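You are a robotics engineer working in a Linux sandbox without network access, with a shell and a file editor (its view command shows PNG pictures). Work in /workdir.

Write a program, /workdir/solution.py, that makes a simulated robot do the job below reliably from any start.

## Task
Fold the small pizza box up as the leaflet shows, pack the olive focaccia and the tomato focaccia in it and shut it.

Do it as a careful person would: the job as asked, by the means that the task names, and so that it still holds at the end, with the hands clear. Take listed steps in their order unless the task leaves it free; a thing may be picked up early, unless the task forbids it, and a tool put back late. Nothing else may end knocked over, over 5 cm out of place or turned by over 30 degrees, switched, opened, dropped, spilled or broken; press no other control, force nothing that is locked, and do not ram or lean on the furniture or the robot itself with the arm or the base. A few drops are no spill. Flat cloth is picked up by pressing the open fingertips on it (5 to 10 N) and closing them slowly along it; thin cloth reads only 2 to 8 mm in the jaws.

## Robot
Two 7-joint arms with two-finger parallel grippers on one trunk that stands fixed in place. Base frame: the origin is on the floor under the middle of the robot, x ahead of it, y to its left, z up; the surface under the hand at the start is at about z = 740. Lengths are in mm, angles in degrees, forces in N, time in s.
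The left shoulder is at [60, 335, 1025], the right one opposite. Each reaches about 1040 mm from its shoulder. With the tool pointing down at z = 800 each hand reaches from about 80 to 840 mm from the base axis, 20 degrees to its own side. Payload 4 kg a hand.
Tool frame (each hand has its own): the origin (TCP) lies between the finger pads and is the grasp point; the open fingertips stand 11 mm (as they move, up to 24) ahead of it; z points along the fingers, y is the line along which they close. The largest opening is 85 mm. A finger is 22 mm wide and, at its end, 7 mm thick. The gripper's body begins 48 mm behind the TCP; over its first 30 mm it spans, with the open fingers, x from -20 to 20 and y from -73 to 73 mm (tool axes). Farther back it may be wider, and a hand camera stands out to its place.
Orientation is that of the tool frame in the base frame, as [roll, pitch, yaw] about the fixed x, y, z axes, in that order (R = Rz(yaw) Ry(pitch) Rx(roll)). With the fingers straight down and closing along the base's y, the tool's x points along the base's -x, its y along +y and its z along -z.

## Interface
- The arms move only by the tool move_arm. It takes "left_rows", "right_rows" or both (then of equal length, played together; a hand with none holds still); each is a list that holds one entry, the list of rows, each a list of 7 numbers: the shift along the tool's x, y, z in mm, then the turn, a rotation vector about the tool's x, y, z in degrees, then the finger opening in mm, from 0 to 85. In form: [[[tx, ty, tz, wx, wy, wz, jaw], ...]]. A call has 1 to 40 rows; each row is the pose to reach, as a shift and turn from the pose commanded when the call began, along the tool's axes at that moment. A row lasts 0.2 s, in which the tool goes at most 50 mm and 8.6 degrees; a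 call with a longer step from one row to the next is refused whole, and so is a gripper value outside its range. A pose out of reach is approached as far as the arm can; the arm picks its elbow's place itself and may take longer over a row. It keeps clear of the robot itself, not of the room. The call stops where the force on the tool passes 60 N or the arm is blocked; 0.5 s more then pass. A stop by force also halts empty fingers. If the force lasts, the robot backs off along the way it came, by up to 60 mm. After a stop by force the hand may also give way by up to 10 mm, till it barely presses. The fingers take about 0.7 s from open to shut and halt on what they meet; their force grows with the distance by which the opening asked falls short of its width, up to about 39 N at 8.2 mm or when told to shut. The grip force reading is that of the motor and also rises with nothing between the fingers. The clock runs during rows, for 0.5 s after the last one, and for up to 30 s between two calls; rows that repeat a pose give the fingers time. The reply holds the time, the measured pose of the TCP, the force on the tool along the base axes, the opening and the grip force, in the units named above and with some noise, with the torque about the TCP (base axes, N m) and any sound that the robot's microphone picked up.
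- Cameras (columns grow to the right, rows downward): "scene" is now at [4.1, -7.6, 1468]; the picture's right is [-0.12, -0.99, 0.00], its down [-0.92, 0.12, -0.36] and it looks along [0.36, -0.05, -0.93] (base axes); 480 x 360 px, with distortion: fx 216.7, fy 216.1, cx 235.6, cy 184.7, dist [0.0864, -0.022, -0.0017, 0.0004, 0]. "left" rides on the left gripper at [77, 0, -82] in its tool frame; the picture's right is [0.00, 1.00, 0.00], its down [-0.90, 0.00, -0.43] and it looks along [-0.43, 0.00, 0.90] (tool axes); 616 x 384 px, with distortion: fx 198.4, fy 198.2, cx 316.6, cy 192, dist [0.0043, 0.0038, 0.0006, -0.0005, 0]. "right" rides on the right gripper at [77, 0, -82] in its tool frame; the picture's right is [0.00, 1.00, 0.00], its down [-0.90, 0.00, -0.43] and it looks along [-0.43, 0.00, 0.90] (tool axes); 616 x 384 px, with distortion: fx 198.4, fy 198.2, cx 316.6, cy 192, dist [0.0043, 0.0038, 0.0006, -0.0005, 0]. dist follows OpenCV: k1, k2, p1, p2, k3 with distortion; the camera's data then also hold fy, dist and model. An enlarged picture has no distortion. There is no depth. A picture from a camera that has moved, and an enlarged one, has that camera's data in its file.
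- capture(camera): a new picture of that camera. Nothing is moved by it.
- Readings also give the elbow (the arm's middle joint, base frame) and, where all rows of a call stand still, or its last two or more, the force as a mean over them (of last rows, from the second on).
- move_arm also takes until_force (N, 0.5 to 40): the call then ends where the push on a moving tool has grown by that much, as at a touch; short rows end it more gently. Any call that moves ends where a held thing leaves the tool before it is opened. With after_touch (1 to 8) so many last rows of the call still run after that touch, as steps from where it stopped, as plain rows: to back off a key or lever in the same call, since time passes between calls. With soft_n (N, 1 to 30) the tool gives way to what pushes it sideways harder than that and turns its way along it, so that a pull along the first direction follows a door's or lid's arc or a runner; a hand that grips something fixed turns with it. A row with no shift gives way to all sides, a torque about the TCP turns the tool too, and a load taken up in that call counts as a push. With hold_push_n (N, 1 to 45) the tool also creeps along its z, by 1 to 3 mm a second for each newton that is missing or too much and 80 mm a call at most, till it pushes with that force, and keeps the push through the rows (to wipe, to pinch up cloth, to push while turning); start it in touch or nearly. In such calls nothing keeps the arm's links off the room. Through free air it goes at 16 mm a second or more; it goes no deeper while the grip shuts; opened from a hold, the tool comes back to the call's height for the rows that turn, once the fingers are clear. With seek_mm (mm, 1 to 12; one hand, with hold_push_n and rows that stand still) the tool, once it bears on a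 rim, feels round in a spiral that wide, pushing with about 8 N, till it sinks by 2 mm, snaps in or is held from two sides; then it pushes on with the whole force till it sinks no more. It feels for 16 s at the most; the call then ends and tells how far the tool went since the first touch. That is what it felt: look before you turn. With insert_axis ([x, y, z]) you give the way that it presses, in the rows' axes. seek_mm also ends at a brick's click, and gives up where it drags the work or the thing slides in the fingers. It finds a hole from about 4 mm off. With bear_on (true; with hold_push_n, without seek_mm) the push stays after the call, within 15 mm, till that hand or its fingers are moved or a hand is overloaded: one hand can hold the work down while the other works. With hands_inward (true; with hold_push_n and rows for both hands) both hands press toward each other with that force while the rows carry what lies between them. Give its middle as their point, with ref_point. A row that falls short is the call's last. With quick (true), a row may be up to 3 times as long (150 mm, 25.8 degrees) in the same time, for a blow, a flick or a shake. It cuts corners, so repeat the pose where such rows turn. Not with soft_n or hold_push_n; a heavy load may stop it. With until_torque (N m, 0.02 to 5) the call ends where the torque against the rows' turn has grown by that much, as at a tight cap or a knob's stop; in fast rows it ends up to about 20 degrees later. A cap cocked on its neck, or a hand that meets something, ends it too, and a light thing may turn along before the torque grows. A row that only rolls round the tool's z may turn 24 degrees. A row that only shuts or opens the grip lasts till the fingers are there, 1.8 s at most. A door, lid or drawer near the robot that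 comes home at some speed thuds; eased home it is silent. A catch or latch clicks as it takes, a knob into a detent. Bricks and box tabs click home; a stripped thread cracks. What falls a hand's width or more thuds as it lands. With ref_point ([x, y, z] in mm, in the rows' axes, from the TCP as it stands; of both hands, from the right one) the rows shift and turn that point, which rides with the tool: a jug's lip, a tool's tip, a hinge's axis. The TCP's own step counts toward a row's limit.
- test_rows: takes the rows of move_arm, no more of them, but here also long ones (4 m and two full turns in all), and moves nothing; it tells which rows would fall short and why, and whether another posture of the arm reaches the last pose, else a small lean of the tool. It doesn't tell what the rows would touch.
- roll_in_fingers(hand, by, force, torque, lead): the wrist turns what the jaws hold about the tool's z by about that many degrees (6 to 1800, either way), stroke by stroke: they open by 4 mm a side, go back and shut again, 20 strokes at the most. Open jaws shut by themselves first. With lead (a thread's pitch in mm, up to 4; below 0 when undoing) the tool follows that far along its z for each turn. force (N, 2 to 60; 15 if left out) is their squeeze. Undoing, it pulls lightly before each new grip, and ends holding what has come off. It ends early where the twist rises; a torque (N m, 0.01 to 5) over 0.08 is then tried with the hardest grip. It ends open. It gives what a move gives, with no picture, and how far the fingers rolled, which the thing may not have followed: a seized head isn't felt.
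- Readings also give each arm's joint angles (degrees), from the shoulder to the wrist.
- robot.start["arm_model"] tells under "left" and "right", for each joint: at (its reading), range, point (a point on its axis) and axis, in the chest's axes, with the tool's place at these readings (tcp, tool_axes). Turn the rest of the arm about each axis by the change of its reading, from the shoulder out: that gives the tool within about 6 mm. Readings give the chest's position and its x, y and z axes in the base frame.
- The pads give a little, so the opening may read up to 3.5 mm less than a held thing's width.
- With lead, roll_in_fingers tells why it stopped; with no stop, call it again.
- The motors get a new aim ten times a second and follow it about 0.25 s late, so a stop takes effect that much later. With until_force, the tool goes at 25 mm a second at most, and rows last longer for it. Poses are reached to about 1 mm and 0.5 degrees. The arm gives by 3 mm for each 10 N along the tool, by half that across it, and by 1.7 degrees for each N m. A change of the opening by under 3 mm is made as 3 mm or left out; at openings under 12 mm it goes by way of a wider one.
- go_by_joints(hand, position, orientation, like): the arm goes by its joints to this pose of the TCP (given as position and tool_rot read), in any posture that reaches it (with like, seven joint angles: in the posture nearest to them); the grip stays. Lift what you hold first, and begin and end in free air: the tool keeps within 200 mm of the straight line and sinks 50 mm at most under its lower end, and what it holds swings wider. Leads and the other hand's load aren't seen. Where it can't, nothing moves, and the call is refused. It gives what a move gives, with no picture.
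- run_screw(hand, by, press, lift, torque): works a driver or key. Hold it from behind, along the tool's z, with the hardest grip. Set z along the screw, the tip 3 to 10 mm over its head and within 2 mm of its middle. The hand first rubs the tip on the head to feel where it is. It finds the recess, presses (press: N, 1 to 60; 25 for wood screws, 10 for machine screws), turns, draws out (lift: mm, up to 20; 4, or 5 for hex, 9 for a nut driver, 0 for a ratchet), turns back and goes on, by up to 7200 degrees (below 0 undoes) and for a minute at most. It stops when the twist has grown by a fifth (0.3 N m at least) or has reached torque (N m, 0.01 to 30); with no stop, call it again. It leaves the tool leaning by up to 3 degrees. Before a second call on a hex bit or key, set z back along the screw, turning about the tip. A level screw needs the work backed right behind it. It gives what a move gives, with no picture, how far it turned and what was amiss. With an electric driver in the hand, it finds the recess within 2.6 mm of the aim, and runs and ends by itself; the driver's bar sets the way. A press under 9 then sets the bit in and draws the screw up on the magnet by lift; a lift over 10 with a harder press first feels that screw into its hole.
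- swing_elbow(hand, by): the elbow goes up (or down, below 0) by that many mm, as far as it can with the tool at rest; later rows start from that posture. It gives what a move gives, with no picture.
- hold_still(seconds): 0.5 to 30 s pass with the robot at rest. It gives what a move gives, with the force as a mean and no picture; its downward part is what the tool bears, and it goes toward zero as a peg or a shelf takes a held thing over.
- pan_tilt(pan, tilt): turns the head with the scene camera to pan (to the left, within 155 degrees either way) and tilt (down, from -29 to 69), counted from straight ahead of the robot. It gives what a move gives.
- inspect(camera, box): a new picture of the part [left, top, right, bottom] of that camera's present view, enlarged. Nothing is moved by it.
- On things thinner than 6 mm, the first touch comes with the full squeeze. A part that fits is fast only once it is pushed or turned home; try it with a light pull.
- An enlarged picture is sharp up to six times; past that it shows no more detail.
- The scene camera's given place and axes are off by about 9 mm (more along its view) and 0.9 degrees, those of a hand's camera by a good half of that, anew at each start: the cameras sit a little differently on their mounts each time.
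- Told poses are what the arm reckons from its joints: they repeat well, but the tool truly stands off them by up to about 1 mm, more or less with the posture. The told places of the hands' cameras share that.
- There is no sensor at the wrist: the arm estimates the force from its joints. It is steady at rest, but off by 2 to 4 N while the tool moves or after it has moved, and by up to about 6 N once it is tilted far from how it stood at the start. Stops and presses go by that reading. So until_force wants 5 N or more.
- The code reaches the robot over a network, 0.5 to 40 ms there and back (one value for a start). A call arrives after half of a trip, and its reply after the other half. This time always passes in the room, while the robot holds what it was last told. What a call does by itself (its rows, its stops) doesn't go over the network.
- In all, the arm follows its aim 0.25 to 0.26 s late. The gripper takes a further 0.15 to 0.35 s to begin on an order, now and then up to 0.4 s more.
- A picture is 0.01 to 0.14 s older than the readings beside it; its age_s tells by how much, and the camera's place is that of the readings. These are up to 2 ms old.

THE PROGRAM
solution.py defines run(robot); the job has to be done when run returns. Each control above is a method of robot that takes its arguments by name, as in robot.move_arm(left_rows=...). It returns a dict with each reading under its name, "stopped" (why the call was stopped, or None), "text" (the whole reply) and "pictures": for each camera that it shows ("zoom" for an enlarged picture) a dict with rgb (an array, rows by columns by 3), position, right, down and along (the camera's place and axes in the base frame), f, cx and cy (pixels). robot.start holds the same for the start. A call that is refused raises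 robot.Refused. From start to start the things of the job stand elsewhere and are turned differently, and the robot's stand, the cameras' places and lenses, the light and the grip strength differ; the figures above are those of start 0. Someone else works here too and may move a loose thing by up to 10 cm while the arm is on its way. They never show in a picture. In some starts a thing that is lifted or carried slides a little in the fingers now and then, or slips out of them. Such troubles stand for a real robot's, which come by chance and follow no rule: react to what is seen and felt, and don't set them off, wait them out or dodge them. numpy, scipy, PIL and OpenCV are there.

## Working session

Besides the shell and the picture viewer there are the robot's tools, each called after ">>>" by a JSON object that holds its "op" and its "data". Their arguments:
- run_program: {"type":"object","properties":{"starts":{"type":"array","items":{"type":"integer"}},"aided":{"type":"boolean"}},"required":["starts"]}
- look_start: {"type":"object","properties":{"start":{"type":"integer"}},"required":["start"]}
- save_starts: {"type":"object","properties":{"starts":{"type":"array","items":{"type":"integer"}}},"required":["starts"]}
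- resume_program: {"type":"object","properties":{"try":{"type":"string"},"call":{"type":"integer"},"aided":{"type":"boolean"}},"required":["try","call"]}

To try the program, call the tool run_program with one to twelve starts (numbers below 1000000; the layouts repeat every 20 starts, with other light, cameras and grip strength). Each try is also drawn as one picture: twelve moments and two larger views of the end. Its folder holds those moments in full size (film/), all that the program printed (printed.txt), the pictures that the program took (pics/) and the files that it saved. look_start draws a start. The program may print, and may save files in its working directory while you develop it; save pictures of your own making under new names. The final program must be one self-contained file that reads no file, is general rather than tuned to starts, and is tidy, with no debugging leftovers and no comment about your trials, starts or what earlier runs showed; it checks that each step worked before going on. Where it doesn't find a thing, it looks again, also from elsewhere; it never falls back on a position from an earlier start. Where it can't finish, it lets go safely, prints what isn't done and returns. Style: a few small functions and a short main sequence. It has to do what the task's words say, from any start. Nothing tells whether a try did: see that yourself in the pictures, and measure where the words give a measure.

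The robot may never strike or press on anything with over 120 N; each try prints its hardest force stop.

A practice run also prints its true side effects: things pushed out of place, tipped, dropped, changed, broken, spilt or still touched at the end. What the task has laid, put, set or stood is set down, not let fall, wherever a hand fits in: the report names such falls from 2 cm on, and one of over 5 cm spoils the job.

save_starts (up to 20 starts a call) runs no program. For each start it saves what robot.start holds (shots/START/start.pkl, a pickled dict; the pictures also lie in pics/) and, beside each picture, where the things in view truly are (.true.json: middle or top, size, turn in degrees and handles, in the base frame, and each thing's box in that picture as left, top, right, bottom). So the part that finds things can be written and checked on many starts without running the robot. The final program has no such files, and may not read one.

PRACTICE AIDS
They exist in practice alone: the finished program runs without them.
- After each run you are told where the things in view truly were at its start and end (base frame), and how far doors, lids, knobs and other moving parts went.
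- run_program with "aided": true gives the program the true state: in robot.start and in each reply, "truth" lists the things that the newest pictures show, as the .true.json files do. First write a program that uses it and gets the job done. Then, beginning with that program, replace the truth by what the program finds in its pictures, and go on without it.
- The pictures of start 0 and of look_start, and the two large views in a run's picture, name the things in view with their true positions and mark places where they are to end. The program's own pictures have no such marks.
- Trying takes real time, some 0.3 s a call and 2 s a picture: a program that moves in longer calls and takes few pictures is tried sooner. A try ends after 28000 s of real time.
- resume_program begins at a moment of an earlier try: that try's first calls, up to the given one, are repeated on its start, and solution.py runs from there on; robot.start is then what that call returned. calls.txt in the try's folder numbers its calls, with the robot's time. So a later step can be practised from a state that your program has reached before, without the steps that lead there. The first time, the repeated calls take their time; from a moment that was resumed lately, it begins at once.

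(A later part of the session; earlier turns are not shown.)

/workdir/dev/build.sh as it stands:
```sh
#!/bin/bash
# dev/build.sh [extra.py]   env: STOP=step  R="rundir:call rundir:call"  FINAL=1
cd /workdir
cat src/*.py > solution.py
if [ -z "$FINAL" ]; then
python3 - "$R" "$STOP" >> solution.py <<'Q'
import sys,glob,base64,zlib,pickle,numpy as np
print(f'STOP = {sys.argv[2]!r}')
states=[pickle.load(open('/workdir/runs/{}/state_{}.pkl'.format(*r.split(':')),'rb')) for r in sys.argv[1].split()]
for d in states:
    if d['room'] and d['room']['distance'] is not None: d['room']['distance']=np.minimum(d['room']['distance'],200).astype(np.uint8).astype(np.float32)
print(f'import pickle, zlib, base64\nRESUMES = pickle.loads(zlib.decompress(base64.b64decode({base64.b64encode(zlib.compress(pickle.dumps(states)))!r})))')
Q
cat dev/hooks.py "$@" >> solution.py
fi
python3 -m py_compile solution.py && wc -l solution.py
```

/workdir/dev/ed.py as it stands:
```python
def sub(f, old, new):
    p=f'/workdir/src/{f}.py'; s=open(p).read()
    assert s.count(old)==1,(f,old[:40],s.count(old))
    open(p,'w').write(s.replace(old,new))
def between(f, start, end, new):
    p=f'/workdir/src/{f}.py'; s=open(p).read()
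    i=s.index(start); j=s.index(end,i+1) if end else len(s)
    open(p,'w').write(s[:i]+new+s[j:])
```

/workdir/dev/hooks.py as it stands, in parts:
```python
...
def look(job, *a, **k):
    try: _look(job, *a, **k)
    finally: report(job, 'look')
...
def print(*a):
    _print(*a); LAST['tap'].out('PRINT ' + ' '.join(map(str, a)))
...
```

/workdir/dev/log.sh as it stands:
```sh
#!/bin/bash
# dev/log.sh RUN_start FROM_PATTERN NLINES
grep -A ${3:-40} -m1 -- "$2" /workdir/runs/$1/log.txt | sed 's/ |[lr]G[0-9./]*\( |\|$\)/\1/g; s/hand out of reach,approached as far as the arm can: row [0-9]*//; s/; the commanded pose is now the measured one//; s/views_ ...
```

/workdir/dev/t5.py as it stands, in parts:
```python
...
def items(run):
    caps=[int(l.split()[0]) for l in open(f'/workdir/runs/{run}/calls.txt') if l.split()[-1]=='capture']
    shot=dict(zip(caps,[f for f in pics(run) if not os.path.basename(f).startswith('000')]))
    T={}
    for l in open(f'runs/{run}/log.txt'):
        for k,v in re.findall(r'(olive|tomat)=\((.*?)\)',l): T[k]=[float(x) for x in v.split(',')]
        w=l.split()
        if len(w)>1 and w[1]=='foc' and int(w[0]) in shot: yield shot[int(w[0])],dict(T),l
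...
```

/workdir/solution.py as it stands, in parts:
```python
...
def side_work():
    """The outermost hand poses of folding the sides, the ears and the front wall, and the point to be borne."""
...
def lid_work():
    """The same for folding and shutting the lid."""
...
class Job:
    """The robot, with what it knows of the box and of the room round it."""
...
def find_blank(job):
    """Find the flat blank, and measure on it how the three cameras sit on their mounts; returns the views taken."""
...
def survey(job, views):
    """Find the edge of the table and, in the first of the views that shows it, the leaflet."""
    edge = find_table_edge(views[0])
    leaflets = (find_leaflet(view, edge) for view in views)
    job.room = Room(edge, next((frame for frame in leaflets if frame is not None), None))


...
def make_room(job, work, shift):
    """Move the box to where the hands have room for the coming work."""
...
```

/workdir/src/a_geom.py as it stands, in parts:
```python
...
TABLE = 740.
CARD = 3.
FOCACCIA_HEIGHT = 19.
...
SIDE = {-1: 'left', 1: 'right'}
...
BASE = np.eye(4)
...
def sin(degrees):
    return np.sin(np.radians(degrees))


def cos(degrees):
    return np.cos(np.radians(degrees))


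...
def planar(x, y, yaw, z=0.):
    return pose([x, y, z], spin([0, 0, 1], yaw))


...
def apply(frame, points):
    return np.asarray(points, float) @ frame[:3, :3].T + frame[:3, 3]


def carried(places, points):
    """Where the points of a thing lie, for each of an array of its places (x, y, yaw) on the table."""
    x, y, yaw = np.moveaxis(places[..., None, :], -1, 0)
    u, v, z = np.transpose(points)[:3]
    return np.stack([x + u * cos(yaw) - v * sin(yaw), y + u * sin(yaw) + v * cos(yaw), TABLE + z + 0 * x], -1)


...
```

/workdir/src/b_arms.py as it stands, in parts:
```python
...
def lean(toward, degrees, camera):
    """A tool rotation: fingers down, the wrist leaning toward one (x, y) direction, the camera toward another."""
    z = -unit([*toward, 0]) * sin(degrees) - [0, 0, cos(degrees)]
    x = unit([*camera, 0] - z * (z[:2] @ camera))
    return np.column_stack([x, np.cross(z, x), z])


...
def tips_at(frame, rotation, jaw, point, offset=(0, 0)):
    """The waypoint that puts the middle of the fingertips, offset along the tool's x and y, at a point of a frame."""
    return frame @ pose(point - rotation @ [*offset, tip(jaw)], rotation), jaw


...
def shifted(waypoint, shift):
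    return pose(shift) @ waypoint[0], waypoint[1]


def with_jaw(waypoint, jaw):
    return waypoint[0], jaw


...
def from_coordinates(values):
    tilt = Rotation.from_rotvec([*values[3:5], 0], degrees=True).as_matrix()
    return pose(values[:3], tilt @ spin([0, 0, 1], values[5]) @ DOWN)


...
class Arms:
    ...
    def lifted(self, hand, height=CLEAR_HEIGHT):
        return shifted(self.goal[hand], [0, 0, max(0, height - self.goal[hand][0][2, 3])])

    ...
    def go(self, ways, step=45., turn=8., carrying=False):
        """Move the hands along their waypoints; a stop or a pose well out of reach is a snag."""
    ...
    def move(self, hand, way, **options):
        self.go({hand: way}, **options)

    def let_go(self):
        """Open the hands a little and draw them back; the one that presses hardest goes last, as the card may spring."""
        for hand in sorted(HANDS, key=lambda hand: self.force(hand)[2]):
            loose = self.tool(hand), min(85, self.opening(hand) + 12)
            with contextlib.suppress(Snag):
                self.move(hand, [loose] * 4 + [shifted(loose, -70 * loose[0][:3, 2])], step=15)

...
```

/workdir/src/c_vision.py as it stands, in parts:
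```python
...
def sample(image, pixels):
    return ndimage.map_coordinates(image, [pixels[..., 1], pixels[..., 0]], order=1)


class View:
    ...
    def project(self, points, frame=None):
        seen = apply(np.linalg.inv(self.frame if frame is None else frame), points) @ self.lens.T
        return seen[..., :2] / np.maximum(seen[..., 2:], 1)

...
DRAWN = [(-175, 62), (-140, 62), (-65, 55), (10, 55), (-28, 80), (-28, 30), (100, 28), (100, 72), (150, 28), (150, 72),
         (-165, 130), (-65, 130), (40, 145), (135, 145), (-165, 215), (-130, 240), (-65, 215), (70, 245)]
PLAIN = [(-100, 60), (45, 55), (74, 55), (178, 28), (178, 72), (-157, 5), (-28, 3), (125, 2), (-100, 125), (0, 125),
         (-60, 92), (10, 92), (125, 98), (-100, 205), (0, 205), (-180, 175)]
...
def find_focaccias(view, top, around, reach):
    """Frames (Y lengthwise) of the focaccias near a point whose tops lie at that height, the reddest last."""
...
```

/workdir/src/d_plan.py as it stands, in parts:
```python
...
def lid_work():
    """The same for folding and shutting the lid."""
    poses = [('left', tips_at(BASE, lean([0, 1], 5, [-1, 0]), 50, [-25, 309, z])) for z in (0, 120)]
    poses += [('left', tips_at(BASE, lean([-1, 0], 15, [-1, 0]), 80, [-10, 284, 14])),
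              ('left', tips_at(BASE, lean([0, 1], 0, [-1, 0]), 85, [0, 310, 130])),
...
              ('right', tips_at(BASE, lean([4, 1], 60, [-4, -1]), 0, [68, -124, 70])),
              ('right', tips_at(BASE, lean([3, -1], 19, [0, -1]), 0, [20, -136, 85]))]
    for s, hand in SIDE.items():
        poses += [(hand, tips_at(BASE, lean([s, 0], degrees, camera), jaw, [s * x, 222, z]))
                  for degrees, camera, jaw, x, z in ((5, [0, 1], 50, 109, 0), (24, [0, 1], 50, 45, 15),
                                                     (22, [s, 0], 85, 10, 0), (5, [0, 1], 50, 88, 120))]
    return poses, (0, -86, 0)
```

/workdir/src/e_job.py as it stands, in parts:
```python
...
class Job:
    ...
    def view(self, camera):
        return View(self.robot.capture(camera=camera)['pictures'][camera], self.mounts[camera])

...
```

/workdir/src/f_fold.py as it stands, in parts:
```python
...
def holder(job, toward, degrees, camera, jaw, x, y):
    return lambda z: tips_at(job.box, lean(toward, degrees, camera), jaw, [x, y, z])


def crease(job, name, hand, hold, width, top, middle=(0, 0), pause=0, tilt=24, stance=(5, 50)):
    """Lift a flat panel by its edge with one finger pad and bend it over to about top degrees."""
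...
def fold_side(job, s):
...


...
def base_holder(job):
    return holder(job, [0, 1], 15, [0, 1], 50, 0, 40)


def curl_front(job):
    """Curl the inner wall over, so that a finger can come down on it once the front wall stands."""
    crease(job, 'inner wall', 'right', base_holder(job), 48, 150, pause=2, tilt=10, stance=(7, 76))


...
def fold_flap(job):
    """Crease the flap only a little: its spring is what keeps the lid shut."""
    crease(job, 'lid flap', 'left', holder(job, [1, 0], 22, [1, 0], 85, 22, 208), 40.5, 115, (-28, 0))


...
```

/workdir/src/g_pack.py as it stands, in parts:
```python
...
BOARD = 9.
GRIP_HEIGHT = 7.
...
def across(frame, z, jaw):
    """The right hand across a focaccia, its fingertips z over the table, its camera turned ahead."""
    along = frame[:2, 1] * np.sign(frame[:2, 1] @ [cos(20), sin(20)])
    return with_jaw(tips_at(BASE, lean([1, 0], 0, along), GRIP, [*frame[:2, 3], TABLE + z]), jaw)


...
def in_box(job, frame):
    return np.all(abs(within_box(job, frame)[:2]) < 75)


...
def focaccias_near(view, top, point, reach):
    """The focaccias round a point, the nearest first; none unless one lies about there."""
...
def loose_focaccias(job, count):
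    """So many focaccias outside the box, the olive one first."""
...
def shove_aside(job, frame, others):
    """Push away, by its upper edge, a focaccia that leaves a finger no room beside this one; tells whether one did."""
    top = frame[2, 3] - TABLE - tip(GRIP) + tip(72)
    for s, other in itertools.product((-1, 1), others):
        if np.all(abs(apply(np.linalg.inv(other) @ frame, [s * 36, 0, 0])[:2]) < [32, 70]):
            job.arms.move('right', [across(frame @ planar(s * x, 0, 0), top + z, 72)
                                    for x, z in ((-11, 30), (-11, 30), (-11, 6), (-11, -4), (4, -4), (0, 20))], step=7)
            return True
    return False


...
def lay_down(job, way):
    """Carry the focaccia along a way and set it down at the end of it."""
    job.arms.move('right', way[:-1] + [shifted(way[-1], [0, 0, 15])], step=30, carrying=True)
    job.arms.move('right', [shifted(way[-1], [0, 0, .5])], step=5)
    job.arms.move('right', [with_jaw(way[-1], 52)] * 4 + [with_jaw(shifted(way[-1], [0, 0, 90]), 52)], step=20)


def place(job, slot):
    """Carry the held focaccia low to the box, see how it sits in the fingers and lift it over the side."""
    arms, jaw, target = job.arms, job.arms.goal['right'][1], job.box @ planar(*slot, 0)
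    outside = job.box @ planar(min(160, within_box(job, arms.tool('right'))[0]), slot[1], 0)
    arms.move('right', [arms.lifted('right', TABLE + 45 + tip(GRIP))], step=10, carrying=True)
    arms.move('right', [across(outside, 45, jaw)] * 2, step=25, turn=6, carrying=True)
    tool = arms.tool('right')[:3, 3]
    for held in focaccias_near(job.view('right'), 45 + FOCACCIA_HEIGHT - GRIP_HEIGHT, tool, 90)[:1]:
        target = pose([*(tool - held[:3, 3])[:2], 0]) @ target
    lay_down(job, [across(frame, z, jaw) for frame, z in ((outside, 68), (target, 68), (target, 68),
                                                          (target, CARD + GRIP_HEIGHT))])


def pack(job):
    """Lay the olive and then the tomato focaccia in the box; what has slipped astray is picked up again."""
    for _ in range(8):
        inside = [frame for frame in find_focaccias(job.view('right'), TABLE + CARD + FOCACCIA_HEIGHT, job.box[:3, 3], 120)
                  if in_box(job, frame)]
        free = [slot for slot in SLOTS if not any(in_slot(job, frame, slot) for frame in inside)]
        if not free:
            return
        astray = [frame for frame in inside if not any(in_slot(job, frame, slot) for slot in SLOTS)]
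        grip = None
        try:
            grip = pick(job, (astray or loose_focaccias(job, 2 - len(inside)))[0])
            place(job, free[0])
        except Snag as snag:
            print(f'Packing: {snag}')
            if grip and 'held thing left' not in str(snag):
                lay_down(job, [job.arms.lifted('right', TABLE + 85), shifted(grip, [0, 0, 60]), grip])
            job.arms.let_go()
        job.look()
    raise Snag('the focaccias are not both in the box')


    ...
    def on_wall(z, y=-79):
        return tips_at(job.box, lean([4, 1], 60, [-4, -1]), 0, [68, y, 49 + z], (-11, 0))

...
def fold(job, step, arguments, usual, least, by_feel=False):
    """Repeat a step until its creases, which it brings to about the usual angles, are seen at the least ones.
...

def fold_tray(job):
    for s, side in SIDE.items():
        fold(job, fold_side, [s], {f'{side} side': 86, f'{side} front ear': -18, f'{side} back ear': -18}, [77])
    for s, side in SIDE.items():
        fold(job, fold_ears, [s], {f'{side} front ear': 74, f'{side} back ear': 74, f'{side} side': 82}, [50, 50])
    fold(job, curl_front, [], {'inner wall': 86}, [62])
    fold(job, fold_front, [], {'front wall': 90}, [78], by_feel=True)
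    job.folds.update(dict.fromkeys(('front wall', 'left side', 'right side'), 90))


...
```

```bash
cd /workdir; python3 - <<'Q'
exec(open('dev/ed.py').read())
sub('d_plan', """              ('right', tips_at(BASE, lean([1, 0], 0, [0, 1]), 44, [-33, 3, 10])),
""", "")
sub('g_pack', "with_jaw(shifted(way[-1], [0, 0, 90]), 52)], step=20)", "with_jaw(shifted(way[-1], [0, 0, 60]), 52)], step=20)")
sub('g_pack', """                                                          (target, CARD + GRIP_HEIGHT))])
""", """                                                          (target, CARD + GRIP_HEIGHT))])
    arms.move('right', [across(outside, 70, 52)])
""")
sub('g_pack', "if grip and 'held thing left' not in str(snag):", "if grip and job.arms.goal['right'][1] == grip[1] and 'held thing left' not in str(snag):")
Q
cat > dev/x3.py <<'E'
def main(job):
    try:
        for s, side in SIDE.items():
            fold(job, fold_side, [s], {f'{side} side': 86, f'{side} front ear': -18, f'{side} back ear': -18}, [77])
        fold(job, fold_side, [1], {f'right side': 86, f'right front ear': -18, f'right back ear': -18}, [77])
    except Snag as snag:
        job.arms.let_go(); print(f'Not done: {snag}')
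E
R="055_start25:43" dev/build.sh dev/x3.py; awk 'length > 120 {print FILENAME": "FNR": "length}' src/*.py
```

```text
1292 solution.py
src/b_arms.py: 108: 121
src/b_arms.py: 151: 121
src/c_vision.py: 53: 122
src/c_vision.py: 158: 123
src/c_vision.py: 214: 122
src/e_job.py: 39: 121
src/f_fold.py: 143: 121
src/g_pack.py: 115: 123
src/g_pack.py: 163: 121
```

>>> {"op": "resume_program", "data": {"try": "055_start25", "call": 43, "aided": true}}

```text
start 25: the program ran to its end; ended at 195 s after 54 calls; force stops 0; side effects: none; picture: runs/057_start25/film.png
truly, at the start (base frame, mm): small pizza box middle [478.0, 105.0, 741.0], turned -86.0 degrees; olive focaccia middle [557.0, -146.0, 758.0], turned 176.0 degrees; small pizza box inside top [480.0, 105.0, 743.0], turned -86.0 degrees; tomato focaccia middle [473.0, -143.0, 758.0], turned -180.0 degrees; small pizza box front wall middle [372.0, 96.0, 741.0], turned to -0.0 degrees (shut 90.0, open 0.0); small pizza box left side middle [470.0, 218.0, 741.0], turned to 0.0 degrees (shut 90.0, open 0.0); focaccia board middle [515.0, -144.0, 744.0], turned 178.0 degrees; small pizza box left front ear middle [362.0, 210.0, 741.0], turned to -0.0 degrees (shut 90.0, open 0.0); small pizza box wall top middle [344.0, 94.0, 741.0], turned to -0.0 degrees (shut 90.0, open 0.0); small pizza box inner wall middle [317.0, 92.0, 741.0], turned to 0.0 degrees (shut 90.0, open 0.0); small pizza box back wall middle [584.0, 113.0, 741.0], turned to -0.0 degrees (shut 90.0, open 0.0); small pizza box right side middle [487.0, -9.0, 741.0], turned to 0.0 degrees (shut 90.0, open 0.0); small pizza box right front ear middle [380.0, -17.0, 741.0], turned to -0.0 degrees (shut 90.0, open 0.0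); small pizza box left back ear middle [575.0, 226.0, 741.0], turned to 0.0 degrees (shut 90.0, open 0.0); small pizza box right back ear middle [592.0, -1.0, 741.0], turned to 0.0 degrees (shut 90.0, open 0.0); small pizza box lid middle [685.0, 120.0, 741.0], turned to 0.0 degrees (shut 90.0, open 0.0)
truly, at the end (base frame, mm): small pizza box middle [487.0, 120.0, 742.0], turned -90.0 degrees; olive focaccia middle [557.0, -146.0, 758.0], turned 176.0 degrees; small pizza box inside top [489.0, 120.0, 743.0], turned -90.0 degrees; tomato focaccia middle [473.0, -143.0, 758.0], turned -180.0 degrees; small pizza box left back ear middle [588.0, 224.0, 767.0], turned to -36.6 degrees (shut 90.0, open 0.0); small pizza box right back ear middle [590.0, 19.0, 766.0], turned to -23.5 degrees (shut 90.0, open 0.0); small pizza box left side middle [488.0, 208.0, 766.0], turned to 92.6 degrees (shut 90.0, open 0.0); small pizza box right side middle [487.0, 31.0, 766.0], turned to 89.0 degrees (shut 90.0, open 0.0); focaccia board middle [515.0, -144.0, 744.0], turned 178.0 degrees; small pizza box left front ear middle [386.0, 226.0, 767.0], turned to -36.6 degrees (shut 90.0, open 0.0); small pizza box right lid wing middle [697.0, 16.0, 742.0], turned to 0.0 degrees (shut 90.0, open 0.0); small pizza box left lid wing middle [698.0, 223.0, 742.0], turned to 0.0 degrees (shut 90.0, open 0.0); small pizza box back wall middle [594.0, 120.0, 742.0], turned to 0.0 degrees (shut 90.0, open 0.0); small pizza box right front ear middle [382.0, 19.0, 766.0], turned to -23.5 degrees (shut 90.0, open 0.0); small pizza box lid middle [695.0, 119.0, 742.0], turned to -0.0 degrees (shut 90.0, open 0.0); small pizza box front wall middle [381.0, 120.0, 742.0], turned to 0.0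 degrees (shut 90.0, open 0.0)
truly, parts that move: small pizza box front wall turns from 90 (shut) to 0 (open) degrees: -0 at the start, -0 to -0 on the way, 0 at the end; small pizza box left side turns from 90 (shut) to 0 (open) degrees: 0 at the start, 0 to 157.5 on the way, 92.6 at the end; small pizza box left front ear turns from 90 (shut) to 0 (open) degrees: -0 at the start, -69 to -0 on the way, -36.6 at the end; small pizza box wall top turns from 90 (shut) to 0 (open) degrees: -0 at the start, -0 to -0 on the way, -0 at the end; small pizza box inner wall turns from 90 (shut) to 0 (open) degrees: 0 at the start, 0 to 0 on the way, -0 at the end; small pizza box back wall turns from 90 (shut) to 0 (open) degrees: -0 at the start, -0 to -0 on the way, 0 at the end; small pizza box right side turns from 90 (shut) to 0 (open) degrees: 0 at the start, 0 to 151.4 on the way, 89 at the end; small pizza box right front ear turns from 90 (shut) to 0 (open) degrees: -0 at the start, -48.7 to 0.1 on the way, -23.5 at the end
```

```bash
cd /workdir; dev/log.sh 057_start25 "## fold_side" 70 170; sed -n 259,262p runs/055_start20/calls.txt; ls runs/055_start20/state_*
```

```text
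46 ## fold_side [-1]
47 hold_down:684 board=(515,-144,744,178) LBE=-16 LFE=-15 LS=73 olive=(557,-146,758,176) box=(491,120,742,-90) tomat=(473,-143,758,-180) E[23,19]
49 press:296 box=(491,120,741,-90) |rF[-2,-2,17]
50 press:300  |rF[-4,-8,29]
51 press:300  |rF[-5,-9,38]
52 crease:791 box=(491,121,741,-90) |rF[-4,-9,38]
53 crease:792 LBE=-18 LFE=-17 LS=141 E[32,17] |lF[-1,3,6] |rF[-4,-9,38]
54 crease:796 LBE=-69 LFE=-69 LS=158 |lF[0,8,6] |rF[-4,-9,38]
55 crease:798 LBE=-68 LFE=-68 LS=157 |lF[0,8,6] |rF[-4,-8,37]
56 crease:799 LBE=-37 LFE=-37 LS=93 E[20,17] |rF[-4,-8,38]
57 look:668 box=(490,120,742,-90) E[49,53]
62 == look t=122 box=[489.9,119.1,-90.0] err=[0.9,-0.1,-0.0]  share=0.97
62 ## fold_side [1]
63 hold_down:684  E[14,31]
65 press:296 box=(490,120,741,-90) |lF[-1,-1,26]
66 press:300  |lF[-3,5,37]
67 press:300  |lF[-4,5,37]
68 crease:786  |lF[-3,4,36] |rF[-1,-1,9]
69 crease:787  |lF[-3,5,36] |rF[-2,-14,9]
70 crease:788 RS=41 |lF[-4,5,36] |rF[-3,-14,5]
71 crease:791 RS=16 |lF[-4,5,37]
72 crease:792 RBE=-1 RFE=-1 RS=135 |lF[-4,5,37] |rF[0,-3,7]
73 crease:796 RBE=-28 RFE=-28 RS=146 |lF[-3,5,37] |rF[0,-5,3]
74 crease:798 RBE=-26 RFE=-26 RS=145 |lF[-3,5,37] |rF[-1,-6,4]
75 crease:799 RBE=-13 RFE=-13 RS=84 |lF[-3,5,37]
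76 look:668 box=(489,120,742,-90) E[45,54]
81 == look t=163 box=[488.9,118.8,-89.9] err=[1.2,-0.1,0.1]  share=0.90
81 ## fold_side [1]
82 hold_down:684  E[13,32]
84 press:296 box=(489,120,741,-90) |lF[-2,-1,24]
85 press:300  |lF[-4,5,35]
86 press:300  |lF[-3,5,37]
87 crease:791  |lF[-3,5,37]
88 crease:792 RS=139 |lF[-3,5,37] |rF[0,-2,4]
89 crease:796 RBE=-49 RFE=-49 RS=151 |lF[-3,5,37] |rF[1,-7,4]
90 crease:798 RBE=-47 RFE=-47 |lF[-3,5,37] |rF[1,-7,3]
91 crease:799 RBE=-24 RFE=-24 RS=89 |lF[-3,4,39]
92 look:668 box=(487,120,742,-90) E[42,53]
97 == look t=195 box=[487.7,119.3,-89.9] err=[0.7,0.7,0.1]  share=0.95
259 508.7 s capture
260 508.7 s capture
261 509.9 s capture
262 510.0 s capture
runs/055_start20/state_104.pkl
runs/055_start20/state_122.pkl
runs/055_start20/state_15.pkl
runs/055_start20/state_157.pkl
runs/055_start20/state_167.pkl
runs/055_start20/state_186.pkl
runs/055_start20/state_205.pkl
runs/055_start20/state_222.pkl
runs/055_start20/state_24.pkl
runs/055_start20/state_243.pkl
runs/055_start20/state_260.pkl
runs/055_start20/state_278.pkl
runs/055_start20/state_298.pkl
runs/055_start20/state_319.pkl
runs/055_start20/state_32.pkl
runs/055_start20/state_352.pkl
runs/055_start20/state_51.pkl
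runs/055_start20/state_70.pkl
runs/055_start20/state_87.pkl
```

```bash
cd /workdir; for p in b_arms:108 b_arms:151 c_vision:53 c_vision:158 c_vision:214 e_job:39 f_fold:143 g_pack:115 g_pack:163; do sed -n "${p#*:},+1p" src/${p%:*}.py; echo --; done
```

```text
            rows += [{hand: (from_coordinates(a + (b - a) * k / count), ends[hand][1]) for hand, (a, b) in spans.items()}
                     for k in range(1, count + 1)]
--
        """Open the hands a little and draw them back; the one that presses hardest goes last, as the card may spring."""
        for hand in sorted(HANDS, key=lambda hand: self.force(hand)[2]):
--
        """How each pixel speaks for the box: the board and the floor are brown too, so brown beside white counts most."""
        table = self.silhouette([apply(edge, grid([8, 900], [-700, 700], [0]))])
--
    """Turn the creases, up to the angles meant, till the silhouette fits best; returns how well, the box and the folds."""
    def score(folds):
--
    drawn, plain = (sample(ink, view.project(carried(places, [(u, w * sin(27), w * cos(27)) for u, w in spots]))).mean(-1)
                    for spots in (DRAWN, PLAIN))
--
        self.arms.go({hand: [self.arms.lifted(hand), at(120), at(25)] for hand, at in ((worker, start), (helper, hold))})
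        self.held_at = hold(5)[0][:3, 3]
--
    crease(job, f'{SIDE[s]} lid wing', SIDE[s], holder(job, [-s, 0], 22, [-s, 0], 85, -10 * s, 220), 40.8, 172, (0, 222),
           pause=3)
--
        inside = [frame for frame in find_focaccias(job.view('right'), TABLE + CARD + FOCACCIA_HEIGHT, job.box[:3, 3], 120)
                  if in_box(job, frame)]
--
    arms.move('right', [on_wall(14), on_wall(18, -124), tips_at(job.box, lean([4, 1], 20, [-4, -1]), 0, [60, -145, 90])],
              step=25)
--
```

```bash
cd /workdir; python3 - <<'Q'
exec(open('dev/ed.py').read())
sub('b_arms', """            rows += [{hand: (from_coordinates(a + (b - a) * k / count), ends[hand][1]) for hand, (a, b) in spans.items()}
                     for k in range(1, count + 1)]
""", """            rows += [{hand: (from_coordinates(a + (b - a) * share), ends[hand][1]) for hand, (a, b) in spans.items()}
                     for share in np.arange(1, count + 1) / count]
""")
sub('b_arms', '"""Open the hands a little and draw them back; the one that presses hardest goes last, as the card may spring."""',
    '"""Open the hands a little and draw them back; the one that holds the card down goes last."""')
sub('c_vision', '"""How each pixel speaks for the box: the board and the floor are brown too, so brown beside white counts most."""',
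    '"""How each pixel speaks for the box; board and floor are brown too, so brown beside white counts most."""')
sub('c_vision', '"""Turn the creases, up to the angles meant, till the silhouette fits best; returns how well, the box and the folds."""',
    '"""Turn the creases, up to the angles meant, till the silhouette fits best; returns its score, box and folds."""')
sub('c_vision', """    drawn, plain = (sample(ink, view.project(carried(places, [(u, w * sin(27), w * cos(27)) for u, w in spots]))).mean(-1)
                    for spots in (DRAWN, PLAIN))
""", """    spots = [[(u, w * sin(27), w * cos(27)) for u, w in group] for group in (DRAWN, PLAIN)]
    drawn, plain = (sample(ink, view.project(carried(places, group))).mean(-1) for group in spots)
""")
sub('e_job', """        self.arms.go({hand: [self.arms.lifted(hand), at(120), at(25)] for hand, at in ((worker, start), (helper, hold))})
""", """        self.arms.go({hand: [self.arms.lifted(hand), at(120), at(25)] for hand, at in {worker: start, helper: hold}.items()})
""".replace("        self.arms.go({hand: [self.arms.lifted(hand), at(120), at(25)] for hand, at in {worker: start, helper: hold}.items()})",
"""        self.arms.go({hand: [self.arms.lifted(hand), at(120), at(25)]
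                      for hand, at in ((worker, start), (helper, hold))})"""))
sub('f_fold', """    crease(job, f'{SIDE[s]} lid wing', SIDE[s], holder(job, [-s, 0], 22, [-s, 0], 85, -10 * s, 220), 40.8, 172, (0, 222),
           pause=3)
""", """    hold = holder(job, [-s, 0], 22, [-s, 0], 85, -10 * s, 220)
    crease(job, f'{SIDE[s]} lid wing', SIDE[s], hold, width=40.8, top=172, middle=(0, 222), pause=3)
""")
sub('f_fold', """    crease(job, f'{SIDE[s]} side', SIDE[s], holder(job, [-s, 0], 22, [-s, 0], 85, -10 * s, 0), 49.5, 165, pause=4)
""", """    hold = holder(job, [-s, 0], 22, [-s, 0], 85, -10 * s, 0)
    crease(job, f'{SIDE[s]} side', SIDE[s], hold, width=49.5, top=165, pause=4)
""")
sub('f_fold', """    crease(job, 'lid flap', 'left', holder(job, [1, 0], 22, [1, 0], 85, 22, 208), 40.5, 115, (-28, 0))
""", """    hold = holder(job, [1, 0], 22, [1, 0], 85, 22, 208)
    crease(job, 'lid flap', 'left', hold, width=40.5, top=115, middle=(-28, 0))
""")
sub('f_fold', "base_holder(job), 48, 150, pause=2,", "base_holder(job), width=48, top=150, pause=2,")
sub('g_pack', """        inside = [frame for frame in find_focaccias(job.view('right'), TABLE + CARD + FOCACCIA_HEIGHT, job.box[:3, 3], 120)
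                  if in_box(job, frame)]
""", """        seen = find_focaccias(job.view('right'), TABLE + CARD + FOCACCIA_HEIGHT, job.box[:3, 3], 120)
        inside = [frame for frame in seen if in_box(job, frame)]
""")
sub('g_pack', """    arms.move('right', [on_wall(14), on_wall(18, -124), tips_at(job.box, lean([4, 1], 20, [-4, -1]), 0, [60, -145, 90])],
              step=25)
""", """    clear = tips_at(job.box, lean([4, 1], 20, [-4, -1]), 0, [60, -145, 90])
    arms.move('right', [on_wall(14), on_wall(18, -124), clear], step=25)
""")
Q
awk 'length > 120 {print FILENAME": "FNR": "length}' src/*.py
cat > dev/x3.py <<'E'
def main(job):
    arms = job.arms
    olive, tomato = loose_focaccias(job, 2)
    arms.move('right', [across(tomato, 75, 85)] * 2)
    tomato, olive = focaccias_near(job.view('right'), BOARD + FOCACCIA_HEIGHT, tomato[:3, 3], 170)[:2]
    s = np.sign(apply(np.linalg.inv(tomato), olive[:3, 3])[0])
    arms.move('right', [across(tomato @ planar(s * x, 0, 0), z, 57) for x, z in ((0, 60), (0, 21), (35, 21), (31, 21), (31, 70))], step=7)
    job.look()
    try: pack(job)
    except Snag as snag:
        job.arms.let_go(); print(f'Not done: {snag}')
E
R="055_start20:260" dev/build.sh dev/x3.py; python3 -m pyflakes --version 2>&1 | head -1
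```

```text
1299 solution.py
python3.13: No module named pyflakes
```

>>> {"op": "resume_program", "data": {"try": "055_start20", "call": 260, "aided": true}}

```text
start 20: the program ran to its end; ended at 657 s after 97 calls; force stops 0; side effects: none; picture: runs/058_start20/film.png
truly, at the start (base frame, mm): small pizza box middle [488.0, 160.0, 741.0], turned -106.0 degrees; olive focaccia middle [357.0, -179.0, 758.0], turned 37.0 degrees; small pizza box inside top [490.0, 159.0, 743.0], turned -106.0 degrees; tomato focaccia middle [423.0, -126.0, 758.0], turned 41.0 degrees; small pizza box left side middle [520.0, 269.0, 741.0], turned to 0.0 degrees (shut 90.0, open 0.0); pizza box leaflet middle [637.0, 544.0, 873.0], turned -93.0 degrees; small pizza box left back ear middle [621.0, 240.0, 741.0], turned to 0.0 degrees (shut 90.0, open 0.0); small pizza box left front ear middle [416.0, 298.0, 741.0], turned to -0.0 degrees (shut 90.0, open 0.0); small pizza box left lid wing middle [719.0, 201.0, 741.0], turned to 0.0 degrees (shut 90.0, open 0.0); small pizza box back wall middle [591.0, 130.0, 741.0], turned to -0.0 degrees (shut 90.0, open 0.0); focaccia board middle [390.0, -152.0, 744.0], turned 39.0 degrees; small pizza box front wall middle [386.0, 189.0, 741.0], turned to -0.0 degrees (shut 90.0, open 0.0); small pizza box wall top middle [359.0, 197.0, 741.0], turned to -0.0 degrees (shut 90.0, open 0.0); small pizza box lid middle [688.0, 102.0, 741.0], turned to 0.0 degrees (shut 90.0, open 0.0); small pizza box inner wall middle [333.0, 204.0, 741.0], turned to 0.0 degrees (shut 90.0, open 0.0); small pizza box right side middle [457.0, 50.0, 741.0], turned to 0.0 degrees (shut 90.0, open 0.0)
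truly, at the end (base frame, mm): small pizza box middle [389.0, 114.0, 741.0], turned -89.0 degrees; olive focaccia middle [388.0, 149.0, 752.0], turned 91.0 degrees; small pizza box inside top [391.0, 114.0, 743.0], turned -89.0 degrees; tomato focaccia middle [389.0, 82.0, 752.0], turned 91.0 degrees; small pizza box left lid wing middle [548.0, 199.0, 844.0], turned to 99.3 degrees (shut 90.0, open 0.0); small pizza box right lid wing middle [551.0, 36.0, 844.0], turned to 99.2 degrees (shut 90.0, open 0.0); small pizza box left back ear middle [464.0, 177.0, 766.0], turned to 94.5 degrees (shut 90.0, open 0.0); small pizza box right back ear middle [466.0, 54.0, 766.0], turned to 95.2 degrees (shut 90.0, open 0.0); small pizza box right side middle [391.0, 25.0, 766.0], turned to 89.2 degrees (shut 90.0, open 0.0); small pizza box left side middle [388.0, 203.0, 766.0], turned to 89.2 degrees (shut 90.0, open 0.0); small pizza box lid flap middle [612.0, 118.0, 904.0], turned to 46.1 degrees (shut 90.0, open 0.0); small pizza box lid middle [561.0, 117.0, 829.0], turned to 7.1 degrees (shut 90.0, open 0.0); small pizza box back wall middle [490.0, 116.0, 757.0], turned to 39.7 degrees (shut 90.0, open 0.0); focaccia board middle [390.0, -153.0, 744.0], turned 39.0 degrees; small pizza box left front ear middle [310.0, 172.0, 766.0], turned to 89.6 degrees (shut 90.0, open 0.0); small pizza box wall top middle [311.0, 112.0, 791.0], turned to 87.0 degrees (shut 90.0, open 0.0)
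truly, parts that move: small pizza box left side turns from 90 (shut) to 0 (open) degrees: 0 at the start, 0 to 154.4 on the way, 89.2 at the end; small pizza box left back ear turns from 90 (shut) to 0 (open) degrees: 0 at the start, -58.5 to 171.5 on the way, 94.5 at the end; small pizza box left front ear turns from 90 (shut) to 0 (open) degrees: -0 at the start, -58.6 to 147.7 on the way, 89.6 at the end; small pizza box left lid wing turns from 90 (shut) to 0 (open) degrees: 0 at the start, 0 to 172 on the way, 99.3 at the end; small pizza box back wall turns from 90 (shut) to 0 (open) degrees: -0 at the start, -0.9 to 87.3 on the way, 39.7 at the end; small pizza box front wall turns from 90 (shut) to 0 (open) degrees: -0 at the start, -0 to 90.7 on the way, 89.4 at the end; small pizza box wall top turns from 90 (shut) to 0 (open) degrees: -0 at the start, -0 to 90.4 on the way, 87 at the end; small pizza box lid turns from 90 (shut) to 0 (open) degrees: 0 at the start, -0.1 to 22.1 on the way, 7.1 at the end
Packing: stopped in row 2 (right hand): the held thing left the tool; the commanded pose is now the measured one
```

```bash
cd /workdir; dev/log.sh 058_start20 "" 110 170
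```

```text
264 foc [[346.2,-179.0,36.9],[182.0,57.7,180.0],[412.1,-126.8,42.8]]
265 loose_focaccias:997 BW=40 board=(390,-152,744,39) IW=92 LBE=94 LFE=90 LLW=99 LS=89 L=7 LF=46 olive=(357,-179,758,37) RBE=95 RFE=90 RLW=99 RS=89 box=(389,114,741,-89) 
266 foc [[354.6,-180.2,36.9],[418.2,-129.4,41.1]]
267 main:1292  E[46,-34]
268 foc [[359.2,-179.2,36.5],[421.9,-128.6,40.8]]
269 main:1295 board=(390,-153,744,39) olive=(349,-186,758,39) tomat=(400,-147,758,41)
270 look:668  E[46,-17]
272 spread:227  E[45,24] |rF[1,0,4]
274 == look t=533 box=[387.3,113.5,-88.8] err=[0.4,-1.7,0.2] BW=33/40 L=13/7 LF=38/46 LLW=96/99 RLW=95/99 share=0.86
274 ## pack
275 foc []
276 foc [[340.8,-184.5,39.8],[388.2,-148.4,41.3]]
277 loose_focaccias:997 FW=89 E[45,-10]
278 foc [[346.8,-187.6,38.9],[395.8,-149.3,41.5]]
279 pick:1019  E[45,14]
280 foc [[347.7,-188.7,38.9],[397.3,-149.7,40.8]]
281 shove_aside:1009 tomat=(403,-144,758,40)
283 foc [[347.9,-189.0,39.2],[399.8,-147.7,40.1]]
286 foc [[347.7,-188.8,39.2],[399.8,-147.3,39.6]]
289 foc [[347.9,-188.9,38.9],[399.9,-147.4,39.4]]
290 shove_aside:1009 tomat=(403,-144,758,39)
292 pick:1031 olive=(349,-187,758,39)
293 pick:1032 olive=(348,-187,758,39)
294 place:1049 olive=(348,-188,787,39)
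295 place:1050 olive=(355,-165,786,47) |rG43.1/2 TEXT stopped in row 2 (right hand): the held thing left the tool
PRINT Packing: stopped in row 2 (right hand): the held thing left the tool
296 let_go:287  |lF[-2,-1,-3]
297 let_go:287 olive=(352,-171,758,41) tomat=(403,-144,758,40) |lF[-2,-1,-3]
298 look:668  E[44,59]
302 == look t=577 box=[387.6,113.6,-88.8] err=[0.3,-1.4,0.2] BW=33/40 L=14/7 LF=38/46 RLW=96/99 share=0.87
303 foc []
304 foc [[181.7,58.7,179.1]]
305 loose_focaccias:997  E[44,7]
306 foc [[352.1,-172.7,40.6],[402.5,-145.5,39.6]]
307 pick:1019  E[44,16]
308 foc [[351.5,-173.6,40.6],[400.8,-146.4,39.6]]
309 shove_aside:1009 tomat=(412,-136,758,40)
311 foc [[351.3,-173.7,40.7],[409.3,-139.1,40.2]]
312 shove_aside:1009 olive=(351,-171,758,41)
314 foc [[351.0,-173.9,41.3],[408.8,-139.1,40.6]]
317 foc [[350.8,-174.2,41.2],[409.0,-139.4,40.1]]
320 pick:1031 olive=(350,-172,758,41)
321 pick:1032 olive=(350,-173,758,41)
324 place:1049 olive=(350,-173,787,41)
325 place:1050 olive=(392,-46,787,91) E[44,30] |lF[-3,-2,-1]
326 foc [[394.9,-48.3,90.0]]
327 lay_down:1040 olive=(388,149,767,91)
328 lay_down:1041 olive=(388,149,753,91)
329 lay_down:1042 olive=(388,149,752,91) |lF[-3,-2,-1]
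331 look:668  E[44,63]
333 spread:227  E[44,54]
335 == look t=628 box=[387.5,113.5,-88.8] err=[0.5,-1.5,0.2] BW=33/40 L=14/7 LF=38/46 LLW=96/99 RLW=95/99 share=0.87
336 foc [[389.0,145.0,90.0]]
337 foc [[400.7,-136.8,40.9]]
338 loose_focaccias:997  E[44,5] |lF[-2,0,-3]
339 foc [[409.5,-137.5,40.6]]
340 pick:1019  E[44,18] |lF[-2,0,-3]
341 foc [[410.6,-138.3,40.2]]
342 pick:1029  |lF[-2,0,-3]
343 pick:1031 tomat=(410,-137,758,40) |lF[-2,0,-3]
344 pick:1032 tomat=(409,-138,758,40) |lF[-2,0,-3]
345 place:1049 tomat=(410,-138,787,40) |lF[-2,0,-3]
346 place:1050 tomat=(392,-46,787,91) E[44,28] |lF[-2,0,-3]
347 foc [[394.0,-47.7,90.0]]
348 lay_down:1040 tomat=(389,82,767,91) |lF[-2,0,-3]
349 lay_down:1041 tomat=(389,82,753,91) |lF[-2,0,-3] |rF[0,0,3]
350 lay_down:1042 tomat=(389,82,752,91) |lF[-2,0,-3]
351 place:1056  |lF[-2,-1,-3]
352 look:668  E[44,62] |lF[-2,-1,-3]
353 spread:227  |lF[-2,-1,-3]
354 spread:227  E[44,53] |lF[-2,-1,-3]
356 == look t=657 box=[387.5,113.6,-88.8] err=[0.4,-1.5,0.2] BW=33/40 L=14/7 LF=38/46 RLW=96/99 share=0.86
357 foc [[389.0,146.6,90.0],[389.8,80.6,90.0]]
```

```bash
cd /workdir; python3 - <<'Q'
exec(open('dev/ed.py').read())
sub('g_pack', "(-11, -4), (4, -4), (0, 20))]", "(-11, -4), (8, -4), (0, 20))]")
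s=open('src/g_pack.py').read()
i=s.index('def fold_tray(job):')
s=s[:i]+'''def look_round(job):
    survey(job, find_blank(job))


def fold_tray(job):
    make_room(job, side_work(), drag_blank)
    for s, side in SIDE.items():
        fold(job, fold_side, [s], {f'{side} side': 86, f'{side} front ear': -18, f'{side} back ear': -18}, [77])
    for s, side in SIDE.items():
        fold(job, fold_ears, [s], {f'{side} front ear': 74, f'{side} back ear': 74, f'{side} side': 82}, [50, 50])
    fold(job, curl_front, [], {'inner wall': 86}, [62])
    fold(job, fold_front, [], {'front wall': 90}, [78], by_feel=True)
    job.folds.update(dict.fromkeys(('front wall', 'left side', 'right side'), 90))


def fold_lid(job):
    make_room(job, lid_work(), carry_tray)
    for s, side in SIDE.items():
        fold(job, fold_wing, [s], {f'{side} lid wing': 100}, [92])
    fold(job, fold_flap, [], {'lid flap': 56}, [36])
    fold(job, raise_back, [], {'back wall': 42, 'lid': 8, 'lid flap': 44}, [22])


def shut_box(job):
    fold(job, shut, [], {'back wall': 87, 'lid': 94, 'lid flap': 86}, [78, 84])


def run(robot):
    job = Job(robot)
    stages = {'find the box': look_round, 'fold the tray': fold_tray, 'fold the lid': fold_lid,
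              'pack the focaccias': pack, 'shut the box': shut_box}
    for done, stage in enumerate(stages.values()):
        try:
            stage(job)
        except (Snag, robot.Refused) as snag:
            job.arms.let_go()
            print(f'Not done: {", ".join(list(stages)[done:])} ({snag})')
            return
'''
open('src/g_pack.py','w').write(s)
Q
FINAL=1 dev/build.sh; awk 'length > 120' solution.py; python3 - <<'Q'
import ast,re
src=open('/workdir/solution.py').read(); t=ast.parse(src)
names=[n.name for n in ast.walk(t) if isinstance(n,(ast.FunctionDef,ast.ClassDef))]
names+=[x.id for n in t.body if isinstance(n,ast.Assign) for tg in n.targets for x in ast.walk(tg) if isinstance(x,ast.Name)]
names+=[a.asname or a.name for n in t.body if isinstance(n,(ast.Import,ast.ImportFrom)) for a in n.names]
print('unused:',[n for n in set(names) if len(re.findall(r'\b'+n+r'\b',src))<2])
print('truth' in src, 'open(' in src)
Q
cp solution.py /workdir/dev/final_v1.py
```

```text
1195 solution.py
unused: []
False False
```

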